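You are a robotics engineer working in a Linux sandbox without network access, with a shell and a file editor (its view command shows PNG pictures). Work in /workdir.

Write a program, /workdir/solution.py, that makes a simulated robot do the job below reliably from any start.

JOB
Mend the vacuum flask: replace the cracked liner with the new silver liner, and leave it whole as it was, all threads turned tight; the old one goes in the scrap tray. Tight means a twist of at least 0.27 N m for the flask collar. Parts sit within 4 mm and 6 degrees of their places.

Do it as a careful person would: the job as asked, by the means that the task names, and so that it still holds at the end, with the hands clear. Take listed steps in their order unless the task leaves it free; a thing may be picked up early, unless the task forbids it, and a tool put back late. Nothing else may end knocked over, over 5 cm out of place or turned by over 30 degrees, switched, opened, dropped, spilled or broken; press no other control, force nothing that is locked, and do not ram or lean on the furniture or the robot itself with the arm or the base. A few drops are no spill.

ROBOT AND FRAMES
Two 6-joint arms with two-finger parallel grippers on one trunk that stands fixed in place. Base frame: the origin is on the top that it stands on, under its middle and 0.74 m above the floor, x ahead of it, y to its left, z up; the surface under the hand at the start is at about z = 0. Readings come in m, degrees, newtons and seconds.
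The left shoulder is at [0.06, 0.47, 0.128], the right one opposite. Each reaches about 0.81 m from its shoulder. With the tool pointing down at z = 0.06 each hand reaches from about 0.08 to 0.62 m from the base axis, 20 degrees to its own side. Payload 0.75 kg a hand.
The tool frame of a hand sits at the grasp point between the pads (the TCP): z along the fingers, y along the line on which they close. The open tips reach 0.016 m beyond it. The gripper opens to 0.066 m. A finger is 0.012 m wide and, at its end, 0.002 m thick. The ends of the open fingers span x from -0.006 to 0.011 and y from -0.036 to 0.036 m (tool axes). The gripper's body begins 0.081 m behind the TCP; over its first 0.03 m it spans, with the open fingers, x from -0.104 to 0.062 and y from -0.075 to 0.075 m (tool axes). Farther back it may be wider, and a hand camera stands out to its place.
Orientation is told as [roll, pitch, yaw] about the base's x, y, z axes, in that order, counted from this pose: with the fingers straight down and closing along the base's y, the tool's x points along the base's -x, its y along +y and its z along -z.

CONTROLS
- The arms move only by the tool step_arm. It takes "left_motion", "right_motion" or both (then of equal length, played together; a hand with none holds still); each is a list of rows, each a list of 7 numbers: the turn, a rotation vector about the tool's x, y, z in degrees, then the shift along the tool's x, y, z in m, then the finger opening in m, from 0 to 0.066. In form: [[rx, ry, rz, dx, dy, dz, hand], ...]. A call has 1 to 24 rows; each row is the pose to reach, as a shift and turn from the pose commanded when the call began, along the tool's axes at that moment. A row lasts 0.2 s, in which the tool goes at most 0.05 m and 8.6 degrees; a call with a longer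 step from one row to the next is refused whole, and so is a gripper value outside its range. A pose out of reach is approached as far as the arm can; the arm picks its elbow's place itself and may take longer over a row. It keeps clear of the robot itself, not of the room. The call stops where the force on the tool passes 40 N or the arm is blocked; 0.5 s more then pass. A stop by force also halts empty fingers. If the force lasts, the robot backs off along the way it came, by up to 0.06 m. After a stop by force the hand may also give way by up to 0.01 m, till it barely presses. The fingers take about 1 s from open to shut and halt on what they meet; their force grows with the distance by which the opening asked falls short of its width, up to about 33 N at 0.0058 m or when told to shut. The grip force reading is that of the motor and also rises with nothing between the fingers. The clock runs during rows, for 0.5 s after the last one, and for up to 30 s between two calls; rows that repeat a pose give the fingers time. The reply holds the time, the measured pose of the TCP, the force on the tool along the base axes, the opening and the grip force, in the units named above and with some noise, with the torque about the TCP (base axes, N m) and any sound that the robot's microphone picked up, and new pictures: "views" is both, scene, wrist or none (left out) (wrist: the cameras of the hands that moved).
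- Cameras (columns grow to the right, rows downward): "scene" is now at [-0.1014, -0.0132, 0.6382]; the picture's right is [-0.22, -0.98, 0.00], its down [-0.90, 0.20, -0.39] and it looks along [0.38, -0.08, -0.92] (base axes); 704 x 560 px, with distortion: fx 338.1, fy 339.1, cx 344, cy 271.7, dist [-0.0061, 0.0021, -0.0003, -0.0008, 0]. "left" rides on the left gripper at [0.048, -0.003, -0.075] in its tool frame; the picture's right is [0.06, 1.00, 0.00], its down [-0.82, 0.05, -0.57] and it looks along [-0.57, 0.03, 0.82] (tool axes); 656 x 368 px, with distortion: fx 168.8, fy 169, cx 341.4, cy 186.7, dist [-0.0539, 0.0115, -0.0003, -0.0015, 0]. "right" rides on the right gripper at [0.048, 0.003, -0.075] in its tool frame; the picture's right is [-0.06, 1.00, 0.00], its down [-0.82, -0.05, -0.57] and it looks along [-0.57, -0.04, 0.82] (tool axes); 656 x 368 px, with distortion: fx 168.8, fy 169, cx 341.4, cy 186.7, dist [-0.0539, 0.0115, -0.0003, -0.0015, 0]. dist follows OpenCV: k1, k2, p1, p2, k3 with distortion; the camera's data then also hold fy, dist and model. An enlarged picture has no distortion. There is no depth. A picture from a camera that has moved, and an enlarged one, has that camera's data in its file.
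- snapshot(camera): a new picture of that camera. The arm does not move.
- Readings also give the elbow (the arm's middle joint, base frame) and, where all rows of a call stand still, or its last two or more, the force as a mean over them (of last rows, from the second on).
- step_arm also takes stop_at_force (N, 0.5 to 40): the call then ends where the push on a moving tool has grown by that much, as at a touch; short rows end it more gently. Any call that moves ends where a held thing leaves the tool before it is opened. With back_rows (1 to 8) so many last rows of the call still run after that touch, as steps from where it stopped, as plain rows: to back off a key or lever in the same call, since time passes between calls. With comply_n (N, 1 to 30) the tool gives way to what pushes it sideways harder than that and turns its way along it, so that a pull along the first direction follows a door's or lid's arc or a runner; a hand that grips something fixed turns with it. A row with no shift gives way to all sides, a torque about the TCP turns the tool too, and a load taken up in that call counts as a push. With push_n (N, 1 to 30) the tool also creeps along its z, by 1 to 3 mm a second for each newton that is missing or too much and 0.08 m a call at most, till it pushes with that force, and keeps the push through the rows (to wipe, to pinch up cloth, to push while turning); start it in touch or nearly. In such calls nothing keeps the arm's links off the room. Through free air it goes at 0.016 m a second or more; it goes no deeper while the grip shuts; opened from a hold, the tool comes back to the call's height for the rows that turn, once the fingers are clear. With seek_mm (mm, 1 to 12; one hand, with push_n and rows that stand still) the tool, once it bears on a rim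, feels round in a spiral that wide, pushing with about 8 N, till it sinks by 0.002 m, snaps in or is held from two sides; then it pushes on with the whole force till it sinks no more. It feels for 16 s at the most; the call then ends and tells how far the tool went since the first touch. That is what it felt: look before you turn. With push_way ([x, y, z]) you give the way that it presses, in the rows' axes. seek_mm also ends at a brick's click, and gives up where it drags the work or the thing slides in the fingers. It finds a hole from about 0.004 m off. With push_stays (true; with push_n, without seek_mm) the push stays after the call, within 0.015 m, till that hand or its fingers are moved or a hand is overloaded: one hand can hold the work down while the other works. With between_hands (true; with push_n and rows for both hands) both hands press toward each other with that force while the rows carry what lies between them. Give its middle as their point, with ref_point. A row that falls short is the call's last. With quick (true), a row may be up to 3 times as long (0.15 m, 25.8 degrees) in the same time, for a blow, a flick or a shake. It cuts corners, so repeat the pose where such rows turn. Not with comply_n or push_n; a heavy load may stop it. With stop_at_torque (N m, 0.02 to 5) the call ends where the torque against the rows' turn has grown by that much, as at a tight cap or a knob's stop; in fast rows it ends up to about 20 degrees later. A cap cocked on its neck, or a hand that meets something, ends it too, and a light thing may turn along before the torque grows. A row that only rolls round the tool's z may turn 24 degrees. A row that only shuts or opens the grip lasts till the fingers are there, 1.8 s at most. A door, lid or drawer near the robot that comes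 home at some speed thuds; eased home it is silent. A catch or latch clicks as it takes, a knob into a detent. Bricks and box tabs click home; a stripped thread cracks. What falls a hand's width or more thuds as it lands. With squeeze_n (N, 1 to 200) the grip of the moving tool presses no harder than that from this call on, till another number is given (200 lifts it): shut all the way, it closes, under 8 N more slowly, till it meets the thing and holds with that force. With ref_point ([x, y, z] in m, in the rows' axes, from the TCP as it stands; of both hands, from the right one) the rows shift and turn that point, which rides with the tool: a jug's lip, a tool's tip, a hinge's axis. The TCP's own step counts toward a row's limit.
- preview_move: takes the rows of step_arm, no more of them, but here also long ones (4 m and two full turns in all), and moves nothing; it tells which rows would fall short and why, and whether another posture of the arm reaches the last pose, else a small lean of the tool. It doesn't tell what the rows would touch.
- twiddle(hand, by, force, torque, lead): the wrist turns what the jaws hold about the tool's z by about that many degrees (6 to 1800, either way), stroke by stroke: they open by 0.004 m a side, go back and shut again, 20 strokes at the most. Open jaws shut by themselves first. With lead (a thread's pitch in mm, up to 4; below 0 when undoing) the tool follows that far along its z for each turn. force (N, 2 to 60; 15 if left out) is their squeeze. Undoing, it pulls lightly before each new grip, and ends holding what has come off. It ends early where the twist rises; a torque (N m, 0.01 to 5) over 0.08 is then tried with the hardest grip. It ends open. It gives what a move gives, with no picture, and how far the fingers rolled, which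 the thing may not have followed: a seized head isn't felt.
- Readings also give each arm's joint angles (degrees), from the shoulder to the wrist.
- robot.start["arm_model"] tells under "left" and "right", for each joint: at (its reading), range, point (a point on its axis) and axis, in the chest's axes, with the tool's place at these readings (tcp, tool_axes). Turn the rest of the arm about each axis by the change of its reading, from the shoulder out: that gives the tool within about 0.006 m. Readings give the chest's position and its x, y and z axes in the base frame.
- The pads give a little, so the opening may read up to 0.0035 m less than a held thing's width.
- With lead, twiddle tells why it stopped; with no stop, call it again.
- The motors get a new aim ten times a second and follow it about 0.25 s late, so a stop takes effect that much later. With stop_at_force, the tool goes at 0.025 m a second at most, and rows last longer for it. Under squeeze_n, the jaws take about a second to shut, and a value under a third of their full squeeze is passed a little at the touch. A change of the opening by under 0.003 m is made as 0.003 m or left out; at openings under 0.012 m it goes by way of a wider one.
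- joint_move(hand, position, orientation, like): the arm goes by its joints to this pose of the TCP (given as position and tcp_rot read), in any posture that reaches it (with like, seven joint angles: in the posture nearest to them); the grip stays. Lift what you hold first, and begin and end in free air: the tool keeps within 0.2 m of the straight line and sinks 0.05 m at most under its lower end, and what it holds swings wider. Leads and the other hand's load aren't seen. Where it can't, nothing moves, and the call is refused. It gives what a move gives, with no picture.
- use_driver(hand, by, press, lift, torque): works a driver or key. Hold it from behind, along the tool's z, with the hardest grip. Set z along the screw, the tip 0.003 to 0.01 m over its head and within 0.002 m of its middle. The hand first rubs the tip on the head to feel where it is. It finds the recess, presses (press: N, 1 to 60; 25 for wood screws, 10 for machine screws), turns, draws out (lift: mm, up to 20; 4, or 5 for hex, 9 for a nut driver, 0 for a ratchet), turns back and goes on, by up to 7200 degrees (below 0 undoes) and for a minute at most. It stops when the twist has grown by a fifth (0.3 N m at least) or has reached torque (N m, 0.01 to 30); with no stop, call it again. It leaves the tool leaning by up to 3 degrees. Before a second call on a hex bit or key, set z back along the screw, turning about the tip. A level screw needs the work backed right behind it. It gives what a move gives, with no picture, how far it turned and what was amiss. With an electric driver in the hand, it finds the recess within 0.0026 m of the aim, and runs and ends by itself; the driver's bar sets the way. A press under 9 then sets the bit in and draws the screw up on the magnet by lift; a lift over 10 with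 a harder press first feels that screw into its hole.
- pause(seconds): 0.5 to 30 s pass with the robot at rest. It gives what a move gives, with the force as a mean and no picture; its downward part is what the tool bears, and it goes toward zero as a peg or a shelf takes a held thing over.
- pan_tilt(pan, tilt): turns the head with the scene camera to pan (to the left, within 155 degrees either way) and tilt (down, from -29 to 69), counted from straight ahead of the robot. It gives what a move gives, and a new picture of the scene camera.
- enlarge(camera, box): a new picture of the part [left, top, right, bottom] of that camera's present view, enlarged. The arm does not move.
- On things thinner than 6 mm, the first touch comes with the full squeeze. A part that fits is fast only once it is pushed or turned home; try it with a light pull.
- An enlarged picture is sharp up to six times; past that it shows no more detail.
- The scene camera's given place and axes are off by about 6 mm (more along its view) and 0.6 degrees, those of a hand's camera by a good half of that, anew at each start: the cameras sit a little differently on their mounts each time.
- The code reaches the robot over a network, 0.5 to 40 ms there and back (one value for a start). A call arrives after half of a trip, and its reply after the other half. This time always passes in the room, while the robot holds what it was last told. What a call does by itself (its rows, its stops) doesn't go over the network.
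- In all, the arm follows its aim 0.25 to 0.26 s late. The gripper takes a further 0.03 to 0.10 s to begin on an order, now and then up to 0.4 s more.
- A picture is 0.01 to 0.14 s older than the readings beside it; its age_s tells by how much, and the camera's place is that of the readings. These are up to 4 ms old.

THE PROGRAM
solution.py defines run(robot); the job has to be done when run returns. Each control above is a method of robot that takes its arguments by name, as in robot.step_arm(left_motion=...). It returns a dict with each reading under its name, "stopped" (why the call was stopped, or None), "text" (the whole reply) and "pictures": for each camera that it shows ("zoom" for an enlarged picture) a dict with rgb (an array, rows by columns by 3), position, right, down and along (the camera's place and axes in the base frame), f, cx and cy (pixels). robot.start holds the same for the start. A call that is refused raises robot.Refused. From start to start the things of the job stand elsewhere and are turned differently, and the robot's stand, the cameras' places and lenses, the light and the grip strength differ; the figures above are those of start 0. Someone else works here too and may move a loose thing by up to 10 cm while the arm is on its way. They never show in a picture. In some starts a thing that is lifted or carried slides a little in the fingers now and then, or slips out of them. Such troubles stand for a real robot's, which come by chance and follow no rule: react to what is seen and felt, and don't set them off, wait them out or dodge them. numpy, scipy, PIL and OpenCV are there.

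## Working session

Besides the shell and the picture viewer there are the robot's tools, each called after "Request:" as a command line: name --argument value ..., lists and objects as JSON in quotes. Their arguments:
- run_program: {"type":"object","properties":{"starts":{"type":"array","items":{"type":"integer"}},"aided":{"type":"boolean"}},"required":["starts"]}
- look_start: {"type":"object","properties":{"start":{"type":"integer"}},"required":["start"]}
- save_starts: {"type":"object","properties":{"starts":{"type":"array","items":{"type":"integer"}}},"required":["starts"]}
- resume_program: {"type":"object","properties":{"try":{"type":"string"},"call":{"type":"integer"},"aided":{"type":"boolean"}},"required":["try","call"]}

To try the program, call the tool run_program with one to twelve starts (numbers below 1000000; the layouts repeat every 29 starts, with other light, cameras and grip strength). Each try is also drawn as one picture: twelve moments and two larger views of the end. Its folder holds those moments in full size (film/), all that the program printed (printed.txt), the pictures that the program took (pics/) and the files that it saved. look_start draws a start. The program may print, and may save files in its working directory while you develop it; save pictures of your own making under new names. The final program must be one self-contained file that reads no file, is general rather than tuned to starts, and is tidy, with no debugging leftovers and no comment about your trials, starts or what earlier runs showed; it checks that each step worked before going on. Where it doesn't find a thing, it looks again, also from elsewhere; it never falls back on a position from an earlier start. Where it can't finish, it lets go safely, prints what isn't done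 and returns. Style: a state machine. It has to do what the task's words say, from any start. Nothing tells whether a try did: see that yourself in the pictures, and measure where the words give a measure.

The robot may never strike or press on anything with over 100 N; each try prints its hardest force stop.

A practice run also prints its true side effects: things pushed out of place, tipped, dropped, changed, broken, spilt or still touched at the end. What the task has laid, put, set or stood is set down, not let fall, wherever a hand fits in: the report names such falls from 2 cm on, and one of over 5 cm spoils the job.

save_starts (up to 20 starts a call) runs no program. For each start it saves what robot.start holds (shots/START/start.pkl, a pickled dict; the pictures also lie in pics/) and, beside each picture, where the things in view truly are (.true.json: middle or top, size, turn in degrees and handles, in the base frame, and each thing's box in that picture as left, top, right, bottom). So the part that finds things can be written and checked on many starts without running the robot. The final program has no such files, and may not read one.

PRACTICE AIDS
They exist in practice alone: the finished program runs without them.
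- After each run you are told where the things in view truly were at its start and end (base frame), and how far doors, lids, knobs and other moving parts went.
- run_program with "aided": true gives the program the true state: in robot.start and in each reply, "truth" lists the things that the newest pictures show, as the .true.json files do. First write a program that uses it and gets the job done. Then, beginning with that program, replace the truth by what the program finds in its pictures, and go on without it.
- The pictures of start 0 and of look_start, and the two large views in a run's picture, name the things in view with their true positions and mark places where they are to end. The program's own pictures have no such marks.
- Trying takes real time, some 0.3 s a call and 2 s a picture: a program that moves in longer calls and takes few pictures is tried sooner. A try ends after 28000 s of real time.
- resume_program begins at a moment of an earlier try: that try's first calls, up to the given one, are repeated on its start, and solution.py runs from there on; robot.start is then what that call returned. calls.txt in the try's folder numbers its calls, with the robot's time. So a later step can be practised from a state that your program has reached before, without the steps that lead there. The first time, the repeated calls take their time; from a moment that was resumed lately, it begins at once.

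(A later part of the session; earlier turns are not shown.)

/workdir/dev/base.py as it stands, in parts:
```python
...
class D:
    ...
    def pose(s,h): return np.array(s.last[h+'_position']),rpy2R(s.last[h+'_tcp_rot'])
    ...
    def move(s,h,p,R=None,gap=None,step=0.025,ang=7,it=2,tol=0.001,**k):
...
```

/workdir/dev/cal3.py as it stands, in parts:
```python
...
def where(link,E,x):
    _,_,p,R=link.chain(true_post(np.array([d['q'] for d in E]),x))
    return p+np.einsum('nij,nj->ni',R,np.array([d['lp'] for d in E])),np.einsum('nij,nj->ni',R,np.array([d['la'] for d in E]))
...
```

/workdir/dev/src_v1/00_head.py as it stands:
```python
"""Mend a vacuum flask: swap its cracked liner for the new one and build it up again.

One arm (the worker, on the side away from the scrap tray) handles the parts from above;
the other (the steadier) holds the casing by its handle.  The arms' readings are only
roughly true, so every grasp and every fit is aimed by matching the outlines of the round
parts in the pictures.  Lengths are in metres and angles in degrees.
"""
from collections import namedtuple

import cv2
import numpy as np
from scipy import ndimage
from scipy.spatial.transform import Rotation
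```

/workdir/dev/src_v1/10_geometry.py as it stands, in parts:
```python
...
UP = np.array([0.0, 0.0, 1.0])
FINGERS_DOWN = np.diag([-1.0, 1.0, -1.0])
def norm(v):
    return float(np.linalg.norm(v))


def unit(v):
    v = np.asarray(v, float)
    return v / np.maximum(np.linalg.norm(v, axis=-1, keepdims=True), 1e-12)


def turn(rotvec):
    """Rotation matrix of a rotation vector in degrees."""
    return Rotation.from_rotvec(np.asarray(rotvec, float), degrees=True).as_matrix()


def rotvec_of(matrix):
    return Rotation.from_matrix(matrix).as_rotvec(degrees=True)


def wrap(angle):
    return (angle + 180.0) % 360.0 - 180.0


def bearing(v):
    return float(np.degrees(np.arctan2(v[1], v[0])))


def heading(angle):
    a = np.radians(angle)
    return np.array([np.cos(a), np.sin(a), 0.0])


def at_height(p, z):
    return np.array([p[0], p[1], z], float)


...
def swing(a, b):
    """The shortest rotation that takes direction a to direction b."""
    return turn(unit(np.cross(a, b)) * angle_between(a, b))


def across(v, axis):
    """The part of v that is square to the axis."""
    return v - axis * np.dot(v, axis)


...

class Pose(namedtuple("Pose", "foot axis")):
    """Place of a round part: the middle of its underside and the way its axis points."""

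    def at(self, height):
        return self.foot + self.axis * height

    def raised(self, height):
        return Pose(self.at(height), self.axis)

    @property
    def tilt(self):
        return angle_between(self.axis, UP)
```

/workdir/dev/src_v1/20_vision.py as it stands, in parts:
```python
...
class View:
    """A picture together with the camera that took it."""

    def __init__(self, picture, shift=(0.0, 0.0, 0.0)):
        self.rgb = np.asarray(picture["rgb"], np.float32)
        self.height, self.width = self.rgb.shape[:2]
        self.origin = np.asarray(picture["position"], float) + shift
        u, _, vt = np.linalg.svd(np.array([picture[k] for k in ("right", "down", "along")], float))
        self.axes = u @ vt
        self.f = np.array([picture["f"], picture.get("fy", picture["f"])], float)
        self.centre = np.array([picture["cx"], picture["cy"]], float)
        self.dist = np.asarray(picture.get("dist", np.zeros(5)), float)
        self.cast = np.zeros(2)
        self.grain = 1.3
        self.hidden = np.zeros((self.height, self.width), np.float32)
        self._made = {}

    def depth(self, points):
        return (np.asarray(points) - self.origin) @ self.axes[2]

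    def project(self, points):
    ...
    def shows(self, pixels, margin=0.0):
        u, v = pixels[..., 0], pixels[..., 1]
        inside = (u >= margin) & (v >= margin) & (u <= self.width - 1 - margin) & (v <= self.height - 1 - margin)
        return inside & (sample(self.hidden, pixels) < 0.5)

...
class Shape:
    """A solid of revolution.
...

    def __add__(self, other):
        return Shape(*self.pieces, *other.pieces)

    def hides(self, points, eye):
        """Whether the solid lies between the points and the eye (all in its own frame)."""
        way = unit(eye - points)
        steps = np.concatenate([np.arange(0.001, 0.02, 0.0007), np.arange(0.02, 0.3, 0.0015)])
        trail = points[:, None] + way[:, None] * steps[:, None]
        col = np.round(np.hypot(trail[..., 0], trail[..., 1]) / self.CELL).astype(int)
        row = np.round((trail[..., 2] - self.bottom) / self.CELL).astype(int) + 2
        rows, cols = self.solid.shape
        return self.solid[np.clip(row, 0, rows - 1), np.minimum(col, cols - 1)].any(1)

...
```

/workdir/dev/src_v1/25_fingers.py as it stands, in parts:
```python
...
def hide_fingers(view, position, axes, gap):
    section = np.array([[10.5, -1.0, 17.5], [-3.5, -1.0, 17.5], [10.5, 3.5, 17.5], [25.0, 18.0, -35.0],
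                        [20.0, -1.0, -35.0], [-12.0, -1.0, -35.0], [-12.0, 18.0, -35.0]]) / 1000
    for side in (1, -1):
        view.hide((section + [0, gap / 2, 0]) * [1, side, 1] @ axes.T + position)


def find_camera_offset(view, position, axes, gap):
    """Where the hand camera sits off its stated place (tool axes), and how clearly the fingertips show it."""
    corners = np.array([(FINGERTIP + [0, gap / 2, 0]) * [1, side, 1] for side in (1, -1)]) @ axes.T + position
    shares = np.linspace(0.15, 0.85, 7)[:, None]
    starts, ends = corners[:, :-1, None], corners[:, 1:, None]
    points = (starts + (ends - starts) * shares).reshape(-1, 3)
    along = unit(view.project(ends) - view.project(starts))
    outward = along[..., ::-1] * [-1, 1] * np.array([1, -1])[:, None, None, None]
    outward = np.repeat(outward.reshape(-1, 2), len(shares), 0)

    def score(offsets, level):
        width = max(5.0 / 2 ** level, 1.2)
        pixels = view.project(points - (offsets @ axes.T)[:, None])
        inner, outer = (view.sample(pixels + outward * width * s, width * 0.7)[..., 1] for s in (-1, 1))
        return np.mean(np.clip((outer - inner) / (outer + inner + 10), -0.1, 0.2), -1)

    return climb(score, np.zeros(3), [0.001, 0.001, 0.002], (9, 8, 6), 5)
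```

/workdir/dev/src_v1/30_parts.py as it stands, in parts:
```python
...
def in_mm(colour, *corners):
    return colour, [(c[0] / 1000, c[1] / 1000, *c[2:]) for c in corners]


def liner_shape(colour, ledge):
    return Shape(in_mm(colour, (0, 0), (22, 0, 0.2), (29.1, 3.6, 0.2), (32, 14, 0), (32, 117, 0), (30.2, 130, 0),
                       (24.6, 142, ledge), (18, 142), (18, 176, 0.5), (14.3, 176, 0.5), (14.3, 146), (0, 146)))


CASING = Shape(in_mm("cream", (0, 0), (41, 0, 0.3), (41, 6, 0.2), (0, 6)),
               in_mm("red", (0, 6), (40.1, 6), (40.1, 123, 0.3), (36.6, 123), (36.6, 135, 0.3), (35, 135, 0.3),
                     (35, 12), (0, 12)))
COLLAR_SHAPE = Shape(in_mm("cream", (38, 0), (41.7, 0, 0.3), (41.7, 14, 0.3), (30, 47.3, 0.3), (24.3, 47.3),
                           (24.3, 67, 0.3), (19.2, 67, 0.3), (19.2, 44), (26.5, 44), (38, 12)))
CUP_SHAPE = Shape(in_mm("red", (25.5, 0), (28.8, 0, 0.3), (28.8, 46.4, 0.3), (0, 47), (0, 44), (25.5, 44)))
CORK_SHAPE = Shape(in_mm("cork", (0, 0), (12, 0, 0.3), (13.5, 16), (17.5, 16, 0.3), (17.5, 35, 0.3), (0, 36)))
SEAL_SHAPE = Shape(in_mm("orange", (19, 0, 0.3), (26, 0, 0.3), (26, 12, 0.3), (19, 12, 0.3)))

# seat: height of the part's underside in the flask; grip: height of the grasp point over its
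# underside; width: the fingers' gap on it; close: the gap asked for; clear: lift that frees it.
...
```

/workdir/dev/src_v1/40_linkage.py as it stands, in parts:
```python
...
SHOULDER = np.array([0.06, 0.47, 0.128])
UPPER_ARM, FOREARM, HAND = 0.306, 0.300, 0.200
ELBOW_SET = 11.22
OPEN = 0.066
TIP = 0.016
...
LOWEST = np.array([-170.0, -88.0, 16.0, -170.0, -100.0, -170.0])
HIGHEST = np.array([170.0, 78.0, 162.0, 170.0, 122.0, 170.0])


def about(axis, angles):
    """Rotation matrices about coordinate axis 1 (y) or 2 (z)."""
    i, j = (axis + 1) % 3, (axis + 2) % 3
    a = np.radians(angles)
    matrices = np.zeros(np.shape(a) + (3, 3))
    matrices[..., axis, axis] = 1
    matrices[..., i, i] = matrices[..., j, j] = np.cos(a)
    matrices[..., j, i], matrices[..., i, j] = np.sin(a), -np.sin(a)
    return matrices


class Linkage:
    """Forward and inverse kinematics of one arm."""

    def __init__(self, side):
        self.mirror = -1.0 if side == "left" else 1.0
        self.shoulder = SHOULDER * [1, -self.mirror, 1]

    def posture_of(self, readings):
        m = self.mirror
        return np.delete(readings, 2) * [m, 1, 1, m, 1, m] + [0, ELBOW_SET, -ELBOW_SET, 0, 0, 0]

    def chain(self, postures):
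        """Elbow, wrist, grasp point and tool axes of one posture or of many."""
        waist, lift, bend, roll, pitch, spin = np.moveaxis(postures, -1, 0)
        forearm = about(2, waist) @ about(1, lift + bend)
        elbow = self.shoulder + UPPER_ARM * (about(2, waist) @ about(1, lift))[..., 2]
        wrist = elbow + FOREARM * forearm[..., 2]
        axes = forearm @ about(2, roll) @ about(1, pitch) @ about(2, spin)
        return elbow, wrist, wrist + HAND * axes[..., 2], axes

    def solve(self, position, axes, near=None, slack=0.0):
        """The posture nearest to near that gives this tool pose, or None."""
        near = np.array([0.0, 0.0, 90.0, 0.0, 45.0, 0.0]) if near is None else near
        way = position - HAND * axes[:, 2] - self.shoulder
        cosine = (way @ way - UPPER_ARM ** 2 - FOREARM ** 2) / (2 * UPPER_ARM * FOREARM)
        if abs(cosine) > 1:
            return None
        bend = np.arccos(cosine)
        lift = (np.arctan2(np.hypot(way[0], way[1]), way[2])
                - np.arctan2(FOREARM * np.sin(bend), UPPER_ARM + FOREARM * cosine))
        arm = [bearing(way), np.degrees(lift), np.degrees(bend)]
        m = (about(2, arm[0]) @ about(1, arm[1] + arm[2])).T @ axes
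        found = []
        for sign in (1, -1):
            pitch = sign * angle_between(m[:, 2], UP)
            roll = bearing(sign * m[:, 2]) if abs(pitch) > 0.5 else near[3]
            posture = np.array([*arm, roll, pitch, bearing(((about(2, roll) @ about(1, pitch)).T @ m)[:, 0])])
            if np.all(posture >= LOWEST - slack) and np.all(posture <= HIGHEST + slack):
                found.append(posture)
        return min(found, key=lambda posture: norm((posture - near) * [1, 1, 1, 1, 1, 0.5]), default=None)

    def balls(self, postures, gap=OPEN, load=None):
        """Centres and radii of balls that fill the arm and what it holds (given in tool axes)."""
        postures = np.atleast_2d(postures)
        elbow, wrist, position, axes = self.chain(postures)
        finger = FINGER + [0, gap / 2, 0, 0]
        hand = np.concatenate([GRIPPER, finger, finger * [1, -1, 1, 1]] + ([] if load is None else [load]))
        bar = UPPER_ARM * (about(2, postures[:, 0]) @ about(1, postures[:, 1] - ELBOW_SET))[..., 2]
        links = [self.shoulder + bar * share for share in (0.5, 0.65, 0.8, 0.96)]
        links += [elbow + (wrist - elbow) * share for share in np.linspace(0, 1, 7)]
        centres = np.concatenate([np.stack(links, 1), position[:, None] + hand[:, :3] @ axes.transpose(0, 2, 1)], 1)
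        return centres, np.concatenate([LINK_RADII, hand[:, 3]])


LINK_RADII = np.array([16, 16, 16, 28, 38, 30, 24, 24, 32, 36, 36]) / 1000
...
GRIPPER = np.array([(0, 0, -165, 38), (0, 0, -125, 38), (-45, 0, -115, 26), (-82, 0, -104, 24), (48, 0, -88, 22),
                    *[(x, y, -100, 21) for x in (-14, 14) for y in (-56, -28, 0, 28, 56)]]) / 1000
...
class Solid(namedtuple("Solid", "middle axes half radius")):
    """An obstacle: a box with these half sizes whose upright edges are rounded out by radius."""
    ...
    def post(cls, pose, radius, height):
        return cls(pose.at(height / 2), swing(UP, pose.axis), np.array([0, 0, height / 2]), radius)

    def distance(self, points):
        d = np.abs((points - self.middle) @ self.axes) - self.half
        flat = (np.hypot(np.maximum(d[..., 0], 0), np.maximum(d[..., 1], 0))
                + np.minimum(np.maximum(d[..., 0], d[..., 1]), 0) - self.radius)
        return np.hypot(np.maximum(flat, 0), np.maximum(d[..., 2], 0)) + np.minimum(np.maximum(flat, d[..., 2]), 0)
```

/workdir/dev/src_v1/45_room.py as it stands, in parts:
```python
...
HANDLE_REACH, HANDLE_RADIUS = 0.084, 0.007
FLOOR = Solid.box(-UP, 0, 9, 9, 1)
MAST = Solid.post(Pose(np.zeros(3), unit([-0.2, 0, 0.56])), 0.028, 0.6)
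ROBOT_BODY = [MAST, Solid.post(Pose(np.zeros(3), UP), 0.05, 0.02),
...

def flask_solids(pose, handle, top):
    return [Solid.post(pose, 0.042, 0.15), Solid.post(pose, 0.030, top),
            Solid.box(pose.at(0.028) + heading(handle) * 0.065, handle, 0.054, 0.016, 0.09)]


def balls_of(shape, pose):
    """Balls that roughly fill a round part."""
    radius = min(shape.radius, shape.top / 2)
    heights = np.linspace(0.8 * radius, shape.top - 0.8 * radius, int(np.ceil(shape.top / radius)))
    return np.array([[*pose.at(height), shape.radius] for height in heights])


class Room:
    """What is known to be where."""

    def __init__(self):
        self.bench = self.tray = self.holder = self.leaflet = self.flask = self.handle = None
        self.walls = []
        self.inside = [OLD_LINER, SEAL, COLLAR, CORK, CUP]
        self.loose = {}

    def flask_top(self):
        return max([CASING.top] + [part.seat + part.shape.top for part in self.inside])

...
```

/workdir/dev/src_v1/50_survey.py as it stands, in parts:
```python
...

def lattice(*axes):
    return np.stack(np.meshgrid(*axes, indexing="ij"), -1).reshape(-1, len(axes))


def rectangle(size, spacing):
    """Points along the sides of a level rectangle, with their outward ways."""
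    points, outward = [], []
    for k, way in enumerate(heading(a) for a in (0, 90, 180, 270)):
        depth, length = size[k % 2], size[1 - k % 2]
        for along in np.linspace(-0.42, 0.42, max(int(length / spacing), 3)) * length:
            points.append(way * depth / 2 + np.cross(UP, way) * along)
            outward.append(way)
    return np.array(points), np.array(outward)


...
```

```bash
cd /workdir && python3 - <<'E'
def sub(p,a,b,n=1):
    s=open(p).read(); assert a in s,(p,a); open(p,'w').write(s.replace(a,b))
def between(p,a,b,new):
    s=open(p).read(); i=s.index(a); j=s.index(b,i) if b else len(s); open(p,'w').write(s[:i]+new+s[j:])
sub('src/00_head.py',"from scipy import ndimage\n","from scipy import ndimage\nfrom scipy.optimize import least_squares\n")
g='src/10_geometry.py'
between(g,"def bearing(v):","def at_height",'''def bearing(v):
    return np.degrees(np.arctan2(v[..., 1], v[..., 0]))


def heading(angle):
    a = np.radians(angle)
    return np.stack([np.cos(a), np.sin(a), 0 * a], -1)


''')
between(g,"def across(v, axis):","class Pose",'''def about(axis, angles):
    """Rotation matrices about coordinate axis 1 (y) or 2 (z)."""
    i, j = (axis + 1) % 3, (axis + 2) % 3
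    a = np.radians(angles)
    matrices = np.zeros(np.shape(a) + (3, 3))
    matrices[..., axis, axis] = 1
    matrices[..., i, i] = matrices[..., j, j] = np.cos(a)
    matrices[..., j, i], matrices[..., i, j] = np.sin(a), -np.sin(a)
    return matrices


def tool_axes(yaw, lean=0.0):
    """Tool axes with the fingers leaning from straight down toward the bearing yaw."""
    return about(2, yaw) @ about(1, -lean) @ FINGERS_DOWN


def lattice(*axes):
    return np.stack(np.meshgrid(*axes, indexing="ij"), -1).reshape(-1, len(axes))


def least(costs):
    """The index of an array's lowest entry."""
    return np.unravel_index(np.argmin(costs), np.shape(costs))


''')
between('src/50_survey.py',"def lattice","def rectangle","")
l='src/40_linkage.py'
between(l,"def about(axis","    def balls",'''class Linkage:
    """Forward and inverse kinematics of an arm whose joints truly stand at their readings plus offsets."""

    def __init__(self, side):
        self.mirror = -1.0 if side == "left" else 1.0
        self.shoulder = SHOULDER * [1, -self.mirror, 1]
        self.offsets = np.zeros(6)

    def posture_of(self, readings):
        m = self.mirror
        return np.delete(readings, 2) * [m, 1, 1, m, 1, m] + [0, ELBOW_SET, -ELBOW_SET, 0, 0, 0]

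    def chain(self, postures):
        """Elbow, wrist, grasp point and tool axes of one posture or of many."""
        waist, lift, bend, roll, pitch, spin = np.moveaxis(postures + self.offsets, -1, 0)
        forearm = about(2, waist) @ about(1, lift + bend)
        elbow = self.shoulder + UPPER_ARM * (about(2, waist) @ about(1, lift))[..., 2]
        wrist = elbow + FOREARM * forearm[..., 2]
        axes = forearm @ about(2, roll) @ about(1, pitch) @ about(2, spin)
        return elbow, wrist, wrist + HAND * axes[..., 2], axes

    def solve(self, position, axes, near=EASY, slack=0.0):
        """The postures nearest to near that give these tool poses; NaN where there is none."""
        way = position - HAND * axes[..., 2] - self.shoulder
        cosine = np.clip((np.sum(way ** 2, -1) - UPPER_ARM ** 2 - FOREARM ** 2) / (2 * UPPER_ARM * FOREARM), -1, 1)
        waist, bend = bearing(way), np.degrees(np.arccos(cosine))
        lift = np.degrees(np.arctan2(np.hypot(way[..., 0], way[..., 1]), way[..., 2])
                          - np.arctan2(FOREARM * np.sqrt(1 - cosine ** 2), UPPER_ARM + FOREARM * cosine))
        wrist = about(1, -lift - bend) @ about(2, -waist) @ axes
        found = []
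        for sign in (1, -1):
            pitch = sign * np.degrees(np.arccos(np.clip(wrist[..., 2, 2], -1, 1)))
            roll = np.where(np.abs(pitch) > 0.5, bearing(sign * wrist[..., 2]), near[..., 3] + self.offsets[3])
            spin = bearing((about(1, -pitch) @ about(2, -roll) @ wrist)[..., 0])
            found.append(np.stack([waist, lift, bend, roll, pitch, spin], -1) - self.offsets)
        found = wrap(np.array(found))
        allowed = np.all((found >= LOWEST - slack) & (found <= HIGHEST + slack), -1, keepdims=True)
        apart = np.where(allowed, np.linalg.norm((found - near) * [1, 1, 1, 1, 1, 0.5], axis=-1, keepdims=True), np.inf)
        return np.where(allowed.any(0), np.where(apart[1] < apart[0], found[1], found[0]), np.nan)

''')
sub(l,"HIGHEST = np.array([170.0, 78.0, 162.0, 170.0, 122.0, 170.0])\n","HIGHEST = np.array([170.0, 78.0, 162.0, 170.0, 122.0, 170.0])\nEASY = np.array([0.0, 0.0, 90.0, 0.0, 45.0, 0.0])\n")
p='src/30_parts.py'
sub(p,'CASING = Shape(in_mm("cream", (0, 0), (41, 0, 0.3), (41, 6, 0.2), (0, 6)),\n               in_mm("red", (0, 6), (40.1, 6), (40.1, 123, 0.3), (36.6, 123), (36.6, 135, 0.3), (35, 135, 0.3),\n                     (35, 12), (0, 12)))',
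'CASING_SHAPE = Shape(in_mm("cream", (0, 0), (41, 0, 0.3), (41, 6, 0.2), (0, 6)),\n                     in_mm("red", (0, 6), (40.1, 6), (40.1, 123, 0.3), (36.6, 123), (36.6, 135, 0.3),\n                           (35, 135, 0.3), (35, 12), (0, 12)))')
between(p,"# seat: height",None,'''# seat: height of the part's underside in the flask; touch: height over its underside at which the pads
# hold it; aside: where its axis lies on the pads; width: the fingers' gap on it; close: the gap asked for;
# depth: how far it has to rise to come clear of the flask.
Part = namedtuple("Part", "name shape seat touch aside width close depth")
CASING = Part("casing", CASING_SHAPE, 0.0, None, None, None, None, None)
OLD_LINER = Part("cracked liner", liner_shape("tarnish", 0.3), 0.012, 0.158, 0.002, 0.0355, 0.0, 0.123)
NEW_LINER = Part("new liner", liner_shape(None, 1.0), 0.012, 0.158, 0.002, 0.0355, 0.0, 0.123)
SEAL = Part("seal", SEAL_SHAPE, 0.154, 0.0105, 0.002, 0.049, 0.049, 0.034)
COLLAR = Part("collar", COLLAR_SHAPE, 0.123, 0.060, 0.0003, 0.0485, 0.0, 0.065)
CORK = Part("cork", CORK_SHAPE, 0.172, 0.030, 0.002, 0.033, 0.0, 0.018)
CUP = Part("cup", CUP_SHAPE, 0.170, 0.031, 0.002, 0.057, 0.0, 0.038)
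TOP_PARTS = [SEAL, COLLAR, CORK, CUP]
THREAD_PITCH, THREAD_LENGTH = 0.004, 0.008


@lru_cache(maxsize=None)
def stacked(*parts):
    """The shape of these parts as they sit in the flask."""
    return Shape(*[piece for part in parts for piece in part.shape.raised(part.seat).pieces])


FLASK = CUP._replace(name="flask", shape=stacked(CASING, COLLAR, CUP), seat=0.0, touch=CUP.seat + CUP.touch)
''')
sub('src/00_head.py',"from collections import namedtuple\n","from collections import namedtuple\nfrom functools import lru_cache\n")
between('src/20_vision.py',"    def __add__","    def hides","")
r='src/45_room.py'
between(r,"def flask_solids","class Room",'''def flask_solids(pose, handle, top):
    return [Solid.post(pose, 0.042, min(top, 0.15)), Solid.post(pose, 0.030, top),
            Solid.box(pose.at(0.028) + heading(handle) * 0.065, handle, 0.054, 0.016, 0.09)]


def balls_of(shape, pose):
    """Balls that roughly fill a round part, down to its underside."""
    radius = min(shape.radius, shape.top / 2)
    heights = np.linspace(radius, shape.top - radius, int(np.ceil(shape.top / radius)))
    if shape.top > 0.06:
        return np.array([[*pose.at(height), shape.radius] for height in heights])
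    ring = heading(np.arange(0, 360, 60)) @ swing(UP, pose.axis).T * (shape.radius - radius / 2)
    return np.array([[*(pose.at(height) + way), radius / 2] for height in (radius / 2, shape.top - radius / 2) for way in ring])


''')
sub(r,"return max([CASING.top] + [part.seat + part.shape.top for part in self.inside])","return stacked(CASING, *self.inside).top")
E
cat > src/60_arm.py <<'E'


# --------------------------------------------------------------------------------------
# Driving the robot
# --------------------------------------------------------------------------------------

class Trouble(Exception):
    """A step did not go as it should."""


class Rig:
    """The robot with its newest readings."""

    def __init__(self, robot):
        self.robot = robot
        self.readings = robot.start

    def call(self, control, **arguments):
        try:
            reply = getattr(self.robot, control)(**arguments)
        except self.robot.Refused as refusal:
            raise Trouble(f"{control} was refused: {refusal}") from refusal
        if "left_position" in reply:
            self.readings = reply
        return reply

    def look(self, pan, tilt):
        return View(self.call("pan_tilt", pan=float(pan), tilt=float(tilt))["pictures"]["scene"])

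    def zoom(self, camera, view, points):
        """An enlarged picture of the part of a camera's view that holds these points."""
        pixels = view.project(points)
        size = np.array([view.width, view.height], float)
        low, high = np.clip(pixels.min(0), 0, size), np.clip(pixels.max(0), 0, size)
        half = size / 2 * np.clip(np.max((high - low) / size), 0.17, 1.0)
        middle = np.clip((low + high) / 2, half, size - half)
        box = [int(round(v)) for v in (*(middle - half), *(middle + half))]
        return View(self.call("enlarge", camera=camera, box=box)["pictures"]["zoom"])


def envelope(shape, pose, margin):
    """Points round a shape, margin away from it."""
    ring = heading(np.arange(0, 360, 45)) @ swing(UP, pose.axis).T * (shape.radius + margin)
    return np.concatenate([ring + pose.at(shape.bottom - margin / 2), ring + pose.at(shape.top + margin / 2)])


def tightness(gaps):
    """A cost that rises from 0 at a roomy gap to 1 at none."""
    return (np.maximum(ROOMY - gaps, 0) / ROOMY) ** 2


def ball_gaps(centres, radii, other_centres, other_radii):
    """The least gap between two sets of balls, for each of a row of such sets."""
    squares = (np.sum(centres ** 2, -1)[..., None] + np.sum(other_centres ** 2, -1)[:, None]
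               - 2 * centres @ other_centres.transpose(0, 2, 1))
    return np.min(np.sqrt(np.maximum(squares, 0)) - radii[:, None] - other_radii, axis=(1, 2))


def way_length(corners):
    return float(np.sum(np.linalg.norm(np.diff(corners, axis=0) * [1, 1, 1, 0.5, 0.5, 0.3], axis=1)))


def densely(corners, step):
    """Postures along a way, about step degrees apart."""
    legs = [np.linspace(a, b, 2 + int(way_length([a, b]) / step))[1:] for a, b in zip(corners, corners[1:])]
    return np.concatenate([[corners[0]], *legs])


def is_posture(posture):
    return not np.isnan(posture).any()


ROOMY, TOO_CLOSE = 0.035, 0.006


class Arm:
    """One arm: planned and straight moves, its grip and its camera.

    Postures are joint readings.  drive turns them into the poses that the robot reads and is told,
    link into the true ones.  Each joint hangs back from its aim by sag and sticks within play to
    either side of that; both are learnt on the move.
    """
    SAG = np.array([0.0, -1.25, -0.25, 0.0, 0.0, 0.0])
    PLAY = np.array([0.18, 0.95, 0.4, 0.15, 0.2, 0.15])
    STILL = np.array([0.03, 0.04, 0.04, 0.08, 0.08, 0.2])
    OFFSET_SPREAD = np.array([1.0, 1.0, 1.3, 2.0, 1.5, 3.0])
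    ROW_SHIFT, ROW_TURN, MOST_ROWS = 0.040, 8.0, 24

    def __init__(self, rig, side, room):
        self.rig, self.side, self.room, self.other = rig, side, room, None
        self.drive, self.link = Linkage(side), Linkage(side)
        self.aim = self.posture
        self.sag, self.play, self.ways = self.SAG.copy(), self.PLAY.copy(), np.zeros(6)
        self.opening = OPEN
        self.load = None
        self.camera = View(rig.robot.start["pictures"][side]).seen_from(*self.read_pose)
        self.camera_offset = np.zeros(3)

    # ---- readings

    def reading(self, name):
        return np.array(self.rig.readings[f"{self.side}_{name}"], float)

    @property
    def read_pose(self):
        rotation = Rotation.from_euler("xyz", self.reading("tcp_rot"), degrees=True)
        return self.reading("position"), rotation.as_matrix() @ FINGERS_DOWN

    @property
    def posture(self):
        coarse = self.drive.posture_of(self.reading("joint angles"))
        fine = self.drive.solve(*self.read_pose, coarse, slack=20)
        return fine if np.abs(fine - coarse).max() < 2 else coarse

    @property
    def position(self):
        return self.link.chain(self.posture)[2]

    @property
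    def axes(self):
        return self.link.chain(self.posture)[3]

    @property
    def gap(self):
        return float(self.reading("finger_gap"))

    def in_tool(self, pose):
        return Pose((pose.foot - self.position) @ self.axes, pose.axis @ self.axes)

    def from_tool(self, pose):
        return Pose(self.position + self.axes @ pose.foot, self.axes @ pose.axis)

    def calibrate(self, sightings, place):
        """Find the joints' offsets that make (posture, pose in tool axes) sightings agree on one upright
        thing that stands near place; gives the misfit that is left, in standard deviations."""
        postures = np.array([posture for posture, _ in sightings])
        seen = np.array([[pose.at(FLASK.touch), pose.axis] for _, pose in sightings])

        def misfits(offsets):
            _, _, position, axes = self.drive.chain(postures + offsets)
            points, ups = np.einsum("nij,nkj->kni", axes, seen)
            points = points + position - place - UP * FLASK.touch
            middle = points.mean(0) * [1, 1, 0]
            return np.concatenate([np.ravel((points - middle) / 0.0005), np.ravel(ups[:, :2] / 0.004),
                                   middle / 0.006, offsets / self.OFFSET_SPREAD])

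        self.link.offsets = least_squares(misfits, self.link.offsets).x
        return float(np.sqrt(np.mean(misfits(self.link.offsets) ** 2)))

    # ---- planning

    def clearance(self, postures, without=(), working=False):
        """For each posture, how far the arm stays from everything; working fingers may near the bench."""
        if len(postures) > 1000:
            return np.concatenate([self.clearance(half, without, working) for half in np.array_split(postures, 2)])
        centres, radii = self.link.balls(postures, OPEN, self.load)
        hand = len(LINK_RADII) + len(GRIPPER)
        gaps = centres[..., 2] - radii
        gaps[:, hand:] = ROOMY if working else 2 * gaps[:, hand:]
        gaps = np.minimum(gaps, self.room.distance(centres, without) - radii).min(-1)
        body = slice(len(LINK_RADII) + 2, None)
        gaps = np.minimum(gaps, ball_gaps(centres[:, body], radii[body], centres[:, :9], radii[:9]) + 0.02)
        if "other arm" in without:
            return gaps
        other = self.other
        return np.minimum(gaps, ball_gaps(centres, radii, *other.link.balls(other.posture, other.gap, other.load)))

    def postures_for(self, positions, axes, shifts):
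        """For each tool pose, a row of postures: the one for it and those for these shifts from it."""
        first = self.link.solve(positions, axes)
        return np.stack([first] + [self.link.solve(positions + shift, axes, first) for shift in shifts], -2)

    def strain(self, postures, without=()):
        """For each row of postures, how near it comes to obstacles and joint limits; inf where it cannot be."""
        able = np.all(np.abs(postures - postures[..., :1, :])[..., :5] < 50, (-1, -2))
        rows = postures[able]
        spare = np.minimum(np.minimum(rows - LOWEST, HIGHEST - rows).min(-1), np.abs(rows[..., 4])).min(-1)
        gaps = self.clearance(rows.reshape(-1, 6), without, working=True).reshape(rows.shape[:2]).min(-1)
        costs = np.full(able.shape, np.inf)
        costs[able] = np.where(gaps > TOO_CLOSE, 2 * tightness(gaps) + tightness(0.002 * spare), np.inf)
        return costs

    def route(self, goal):
        """The corners of a short and roomy way to a posture."""
        start = self.posture

        def tucked(posture, radius, height):
            _, wrist, position, axes = self.link.chain(posture)
            inward = max(norm((wrist - self.link.shoulder)[:2]) - radius, 0) * heading(posture[0])
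            return self.link.solve(position - inward + UP * max(height - position[2], 0), axes, posture, slack=3)

        ways = [[start, goal]]
        for height in (0.0, 0.1, 0.15, 0.2, 0.24, 0.27, 0.3, 0.34, 0.38, 0.42, 0.46):
            first, last = ([p for p in [tucked(end, 1.0, height)] if is_posture(p)] for end in (start, goal))
            for radius in (1.0, 0.38, 0.3, 0.22):
                middle = [tucked(end, radius, height) for end in (start, goal)]
                if is_posture(middle):
                    ways += [[start, *first, *middle, *last, goal], [start, *middle, goal]]
                    ways += [[start, *first, middle[0], *last, goal], [start, *first, middle[1], *last, goal]]
        best, lowest = None, np.inf
        for way in sorted(ways, key=way_length):
            if way_length(way) >= lowest:
                break
            gaps = self.clearance(densely(way, 2.0))
            cost = way_length(way) + 100 * np.sum(tightness(gaps))
            if cost < lowest and gaps.min() > min(TOO_CLOSE, gaps[0] - 0.003, gaps[-1] - 0.003):
                best, lowest = way, cost
        if best is None:
            raise Trouble(f"the {self.side} arm finds no free way")
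        return best

    # ---- moving

    def send(self, aims, **options):
        """Play postures as rows, and keep track of what the arm was last told."""
        _, _, origin, frame = self.drive.chain(self.aim)
        _, _, positions, axes = self.drive.chain(aims)
        rows = [[*rotvec_of(frame.T @ a), *(p - origin) @ frame, self.opening] for p, a in zip(positions, axes)]
        reply = self.rig.call("step_arm", **{f"{self.side}_motion": np.round(rows, 6).tolist()}, **options)
        self.aim = self.posture if reply["stopped"] else aims[-1]
        if reply["stopped"] and not (options and "torque" in reply["stopped"]):
            raise Trouble(f"the {self.side} arm was stopped: {reply['stopped']}")
        return reply

    def follow(self, corners, pace=1.0, free=True, **options):
        """Go along postures, taking up each joint's play; free tells that nothing should be touched.

        Tells whether it came to the end."""
        start, aim = self.posture, self.aim.copy()
        aim[3:] = start[3:] + np.clip(aim[3:] - start[3:], -1, 1)
        anchor, aims, ways = start, [self.aim], np.zeros(6)
        for posture in densely(corners, 1.0):
            way = np.sign(posture - anchor) * (np.abs(posture - anchor) > self.STILL)
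            aim = np.where(way == 0, aim, posture + (self.sag + way * self.play) * self.burden(posture))
            anchor, ways = np.where(way == 0, anchor, posture), np.where(way == 0, ways, way)
            aims.append(aim)
        rows = self.paced(np.array(aims), pace)
        for part in np.array_split(rows, int(np.ceil(len(rows) / self.MOST_ROWS))):
            if self.send(part, **options)["stopped"]:
                return False
        if free:
            lag = (self.aim - self.posture) / self.burden(self.posture)
            miss = np.clip(lag - self.sag - ways * self.play, -1, 1) * (ways != 0)
            turned_back = (ways * self.ways < 0) & (np.abs(corners[-1] - start).max() < 15)
            self.sag += miss * np.where(turned_back, 0.35, 0.7)
            self.play = np.clip(self.play + 0.35 * miss * ways * turned_back, 0.4 * self.PLAY, 1.8 * self.PLAY)
        self.ways = np.where(ways == 0, self.ways, ways)
        return True

    @staticmethod
    def burden(posture):
        """The shoulder's sag and play grow as the arm stretches out."""
        lever = UPPER_ARM * np.sin(np.radians(posture[1])) + FOREARM * np.sin(np.radians(posture[1] + posture[2]))
        return np.array([1, max(lever / 0.44, 0.4), 1, 1, 1, 1])

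    def paced(self, aims, pace):
        """Rows along a run of aims that start gently and ease into their end."""
        _, _, positions, axes = self.drive.chain(aims)
        turns = np.degrees(Rotation.from_matrix(axes[1:] @ axes[:-1].transpose(0, 2, 1)).magnitude())
        shifts = np.linalg.norm(np.diff(positions, axis=0), axis=1)
        effort = np.cumsum([0, *np.maximum(shifts / (self.ROW_SHIFT * pace), turns / self.ROW_TURN) + 1e-6])
        cruise = max(int(np.ceil(effort[-1] - 1.25)), 0)
        shares = np.cumsum([0.5] + [1.0] * cruise + [0.5, 0.2, 0.05])
        return np.stack([np.interp(shares / shares[-1] * effort[-1], effort, joint) for joint in aims.T], -1)

    def line(self, position, axes):
        """Postures along the straight line to a pose."""
        start, frame = self.position, self.axes
        rotation = rotvec_of(axes @ frame.T)
        postures = [self.posture]
        for share in np.linspace(0, 1, 2 + int(max(norm(position - start) / 0.006, norm(rotation) / 2)))[1:]:
            postures.append(self.link.solve(start + (position - start) * share, turn(rotation * share) @ frame,
                                            postures[-1], slack=4))
            if not np.abs(postures[-1] - postures[-2]).max() < 45:
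                raise Trouble(f"the {self.side} arm cannot reach there")
        return postures

    def slide(self, position, axes=None, within=0.002, pace=0.5):
        """Move straight through free air, and correct till the tool is within that of the place sideways."""
        axes = self.axes if axes is None else axes
        for _ in range(10):
            if (norm((position - self.position) * [1, 1, 0.5]) <= within
                    and norm(rotvec_of(axes @ self.axes.T)) <= 0.4 + 200 * within):
                return
            self.follow(self.line(position, axes), pace)
        if norm(position - self.position) > within + 0.003:
            raise Trouble(f"the {self.side} arm is held up")

    def approach(self, position, axes, shift=np.zeros(3), within=0.003):
        """Go by a planned way to a place that lies shift away from a pose."""
        goal = self.link.solve(position + shift, axes, np.nan_to_num(self.link.solve(position, axes, slack=4)), slack=4)
        if not is_posture(goal):
            raise Trouble(f"the {self.side} arm cannot reach there")
        self.follow(self.route(goal), 1.0 if self.load is None else 0.6)
        self.slide(position + shift, axes, within)

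    def feel(self, position, axes=None, step=0.004, give=0.004):
        """Move straight in short steps till the tool is there or stays give behind; tells how far it fell short."""
        axes, start = self.axes if axes is None else axes, self.position
        way = unit(position - start)
        for share in np.linspace(0, 1, 1 + int(np.ceil(norm(position - start) / step)))[1:]:
            target = start + (position - start) * share
            self.follow(self.line(target, axes), 0.25, free=False)
            if np.dot(target - self.position, way) > give:
                break
        return float(np.dot(position - self.position, way))

    def twist(self, angle, advance=0.0, **options):
        """Roll the tool about its own axis while it advances along it; tells whether it came to the end."""
        goal = self.line(self.position + self.axes[:, 2] * advance, self.axes)[-1]
        goal[5] = np.clip(goal[5] + angle, LOWEST[5], HIGHEST[5])
        return self.follow([self.posture, goal], free=False, **options)

    def lean_on(self, distance):
        """Put the aim that much farther along the tool's axis, wherever the tool is held up."""
        _, _, position, axes = self.drive.chain(self.aim)
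        goal = self.drive.solve(position + self.axes[:, 2] * distance, axes, self.aim, slack=4)
        if not is_posture(goal):
            raise Trouble(f"the {self.side} arm cannot reach there")
        return self.send(np.linspace(self.aim, goal, 3)[1:])

    def relax(self):
        """Take the aim back to where the arm is, so that it presses on nothing."""
        self.send(self.paced(np.array([self.aim, self.posture + self.sag * self.burden(self.posture)]), 0.25))

    def take_over(self):
        """Give the arm an aim that is known exactly."""
        self.aim = self.posture
        self.rig.call("joint_move", hand=self.side, position=self.reading("position").tolist(),
                      orientation=self.reading("tcp_rot").tolist(), like=self.reading("joint angles").tolist())

    def grip(self, opening):
        self.opening = float(opening)
        self.send(self.aim[None])
        return self.gap

    # ---- seeing

    def look(self, points):
        """An enlarged view of these points from where the hand's camera truly is."""
        view = self.rig.zoom(self.side, self.camera.carried_to(self.position, self.axes), points)
        view = view.seen_from(*self.read_pose).carried_to(self.position + self.axes @ self.camera_offset, self.axes)
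        hide_fingers(view, self.position, self.axes, self.gap)
        return view

    def find_own_camera(self):
        """Learn from the fingertips where the camera really sits; tells whether they showed clearly."""
        view = self.rig.zoom(self.side, self.camera, lattice((-0.02, 0.02), (-0.045, 0.045), [TIP]))
        offset, clearness = find_camera_offset(view.seen_from(*self.read_pose), self.gap)
        if clearness > 0.1:
            self.camera_offset = offset
        return clearness > 0.1
E
python3 - <<'E'
def sub(p,a,b,n=1):
    s=open(p).read(); assert a in s,(p,a); open(p,'w').write(s.replace(a,b))
v='/workdir/src/20_vision.py'
sub(v,'def __init__(self, picture, shift=(0.0, 0.0, 0.0)):','def __init__(self, picture):')
sub(v,'np.asarray(picture["position"], float) + shift','np.asarray(picture["position"], float)')
sub(v,'''    def depth(self, points):''','''    def carried_to(self, position, axes):
        """The same picture with its camera's place counted from the frame that has this pose."""
        view = copy(self)
        view.origin, view.axes = position + axes @ self.origin, self.axes @ axes.T
        return view

    def seen_from(self, position, axes):
        """The same picture with its camera's place given in the frame that has this pose."""
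        return self.carried_to(-position @ axes, axes.T)

    def depth(self, points):''')
sub('/workdir/src/00_head.py',"from functools","from copy import copy\nfrom functools")
f='/workdir/src/25_fingers.py'
sub(f,'def find_camera_offset(view, position, axes, gap):','def find_camera_offset(view, gap):')
sub(f,'"""Where the hand camera sits off its stated place (tool axes), and how clearly the fingertips show it."""','"""From a view in tool axes: where the camera sits off its stated place, and how clearly that shows."""')
sub(f,' for side in (1, -1)]) @ axes.T + position',' for side in (1, -1)])')
sub(f,'points - (offsets @ axes.T)[:, None]','points - offsets[:, None]')
sub('/workdir/src/45_room.py','FLOOR = Solid.box(-UP, 0, 9, 9, 1)\n','')
E
python3 - <<'E'
exec(open('/workdir/dev/lay.py').read())
L=Linkage('left'); L.offsets=np.array([1,-1,2,3,-2,4.]); rng=np.random.default_rng(0)
q=rng.uniform(LOWEST,HIGHEST,(2000,6)); q[:,1]=np.abs(q[:,1])*.5; q[:,2]=np.minimum(q[:,2],130)
_,_,p,R=L.chain(q); t=time.time(); s=L.solve(p,R,q); print(time.time()-t,np.nanmax(np.abs(s-q)),np.isnan(s).any(1).sum(), (np.abs(s-q).max(1)>1e-6).sum())
t=time.time(); [L.solve(p[0],R[0]) for _ in range(100)]; print((time.time()-t)*10,'ms')
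E
```

```text
0.003852367401123047 4.376943252282217e-12 0 0
0.3625655174255371 ms
```

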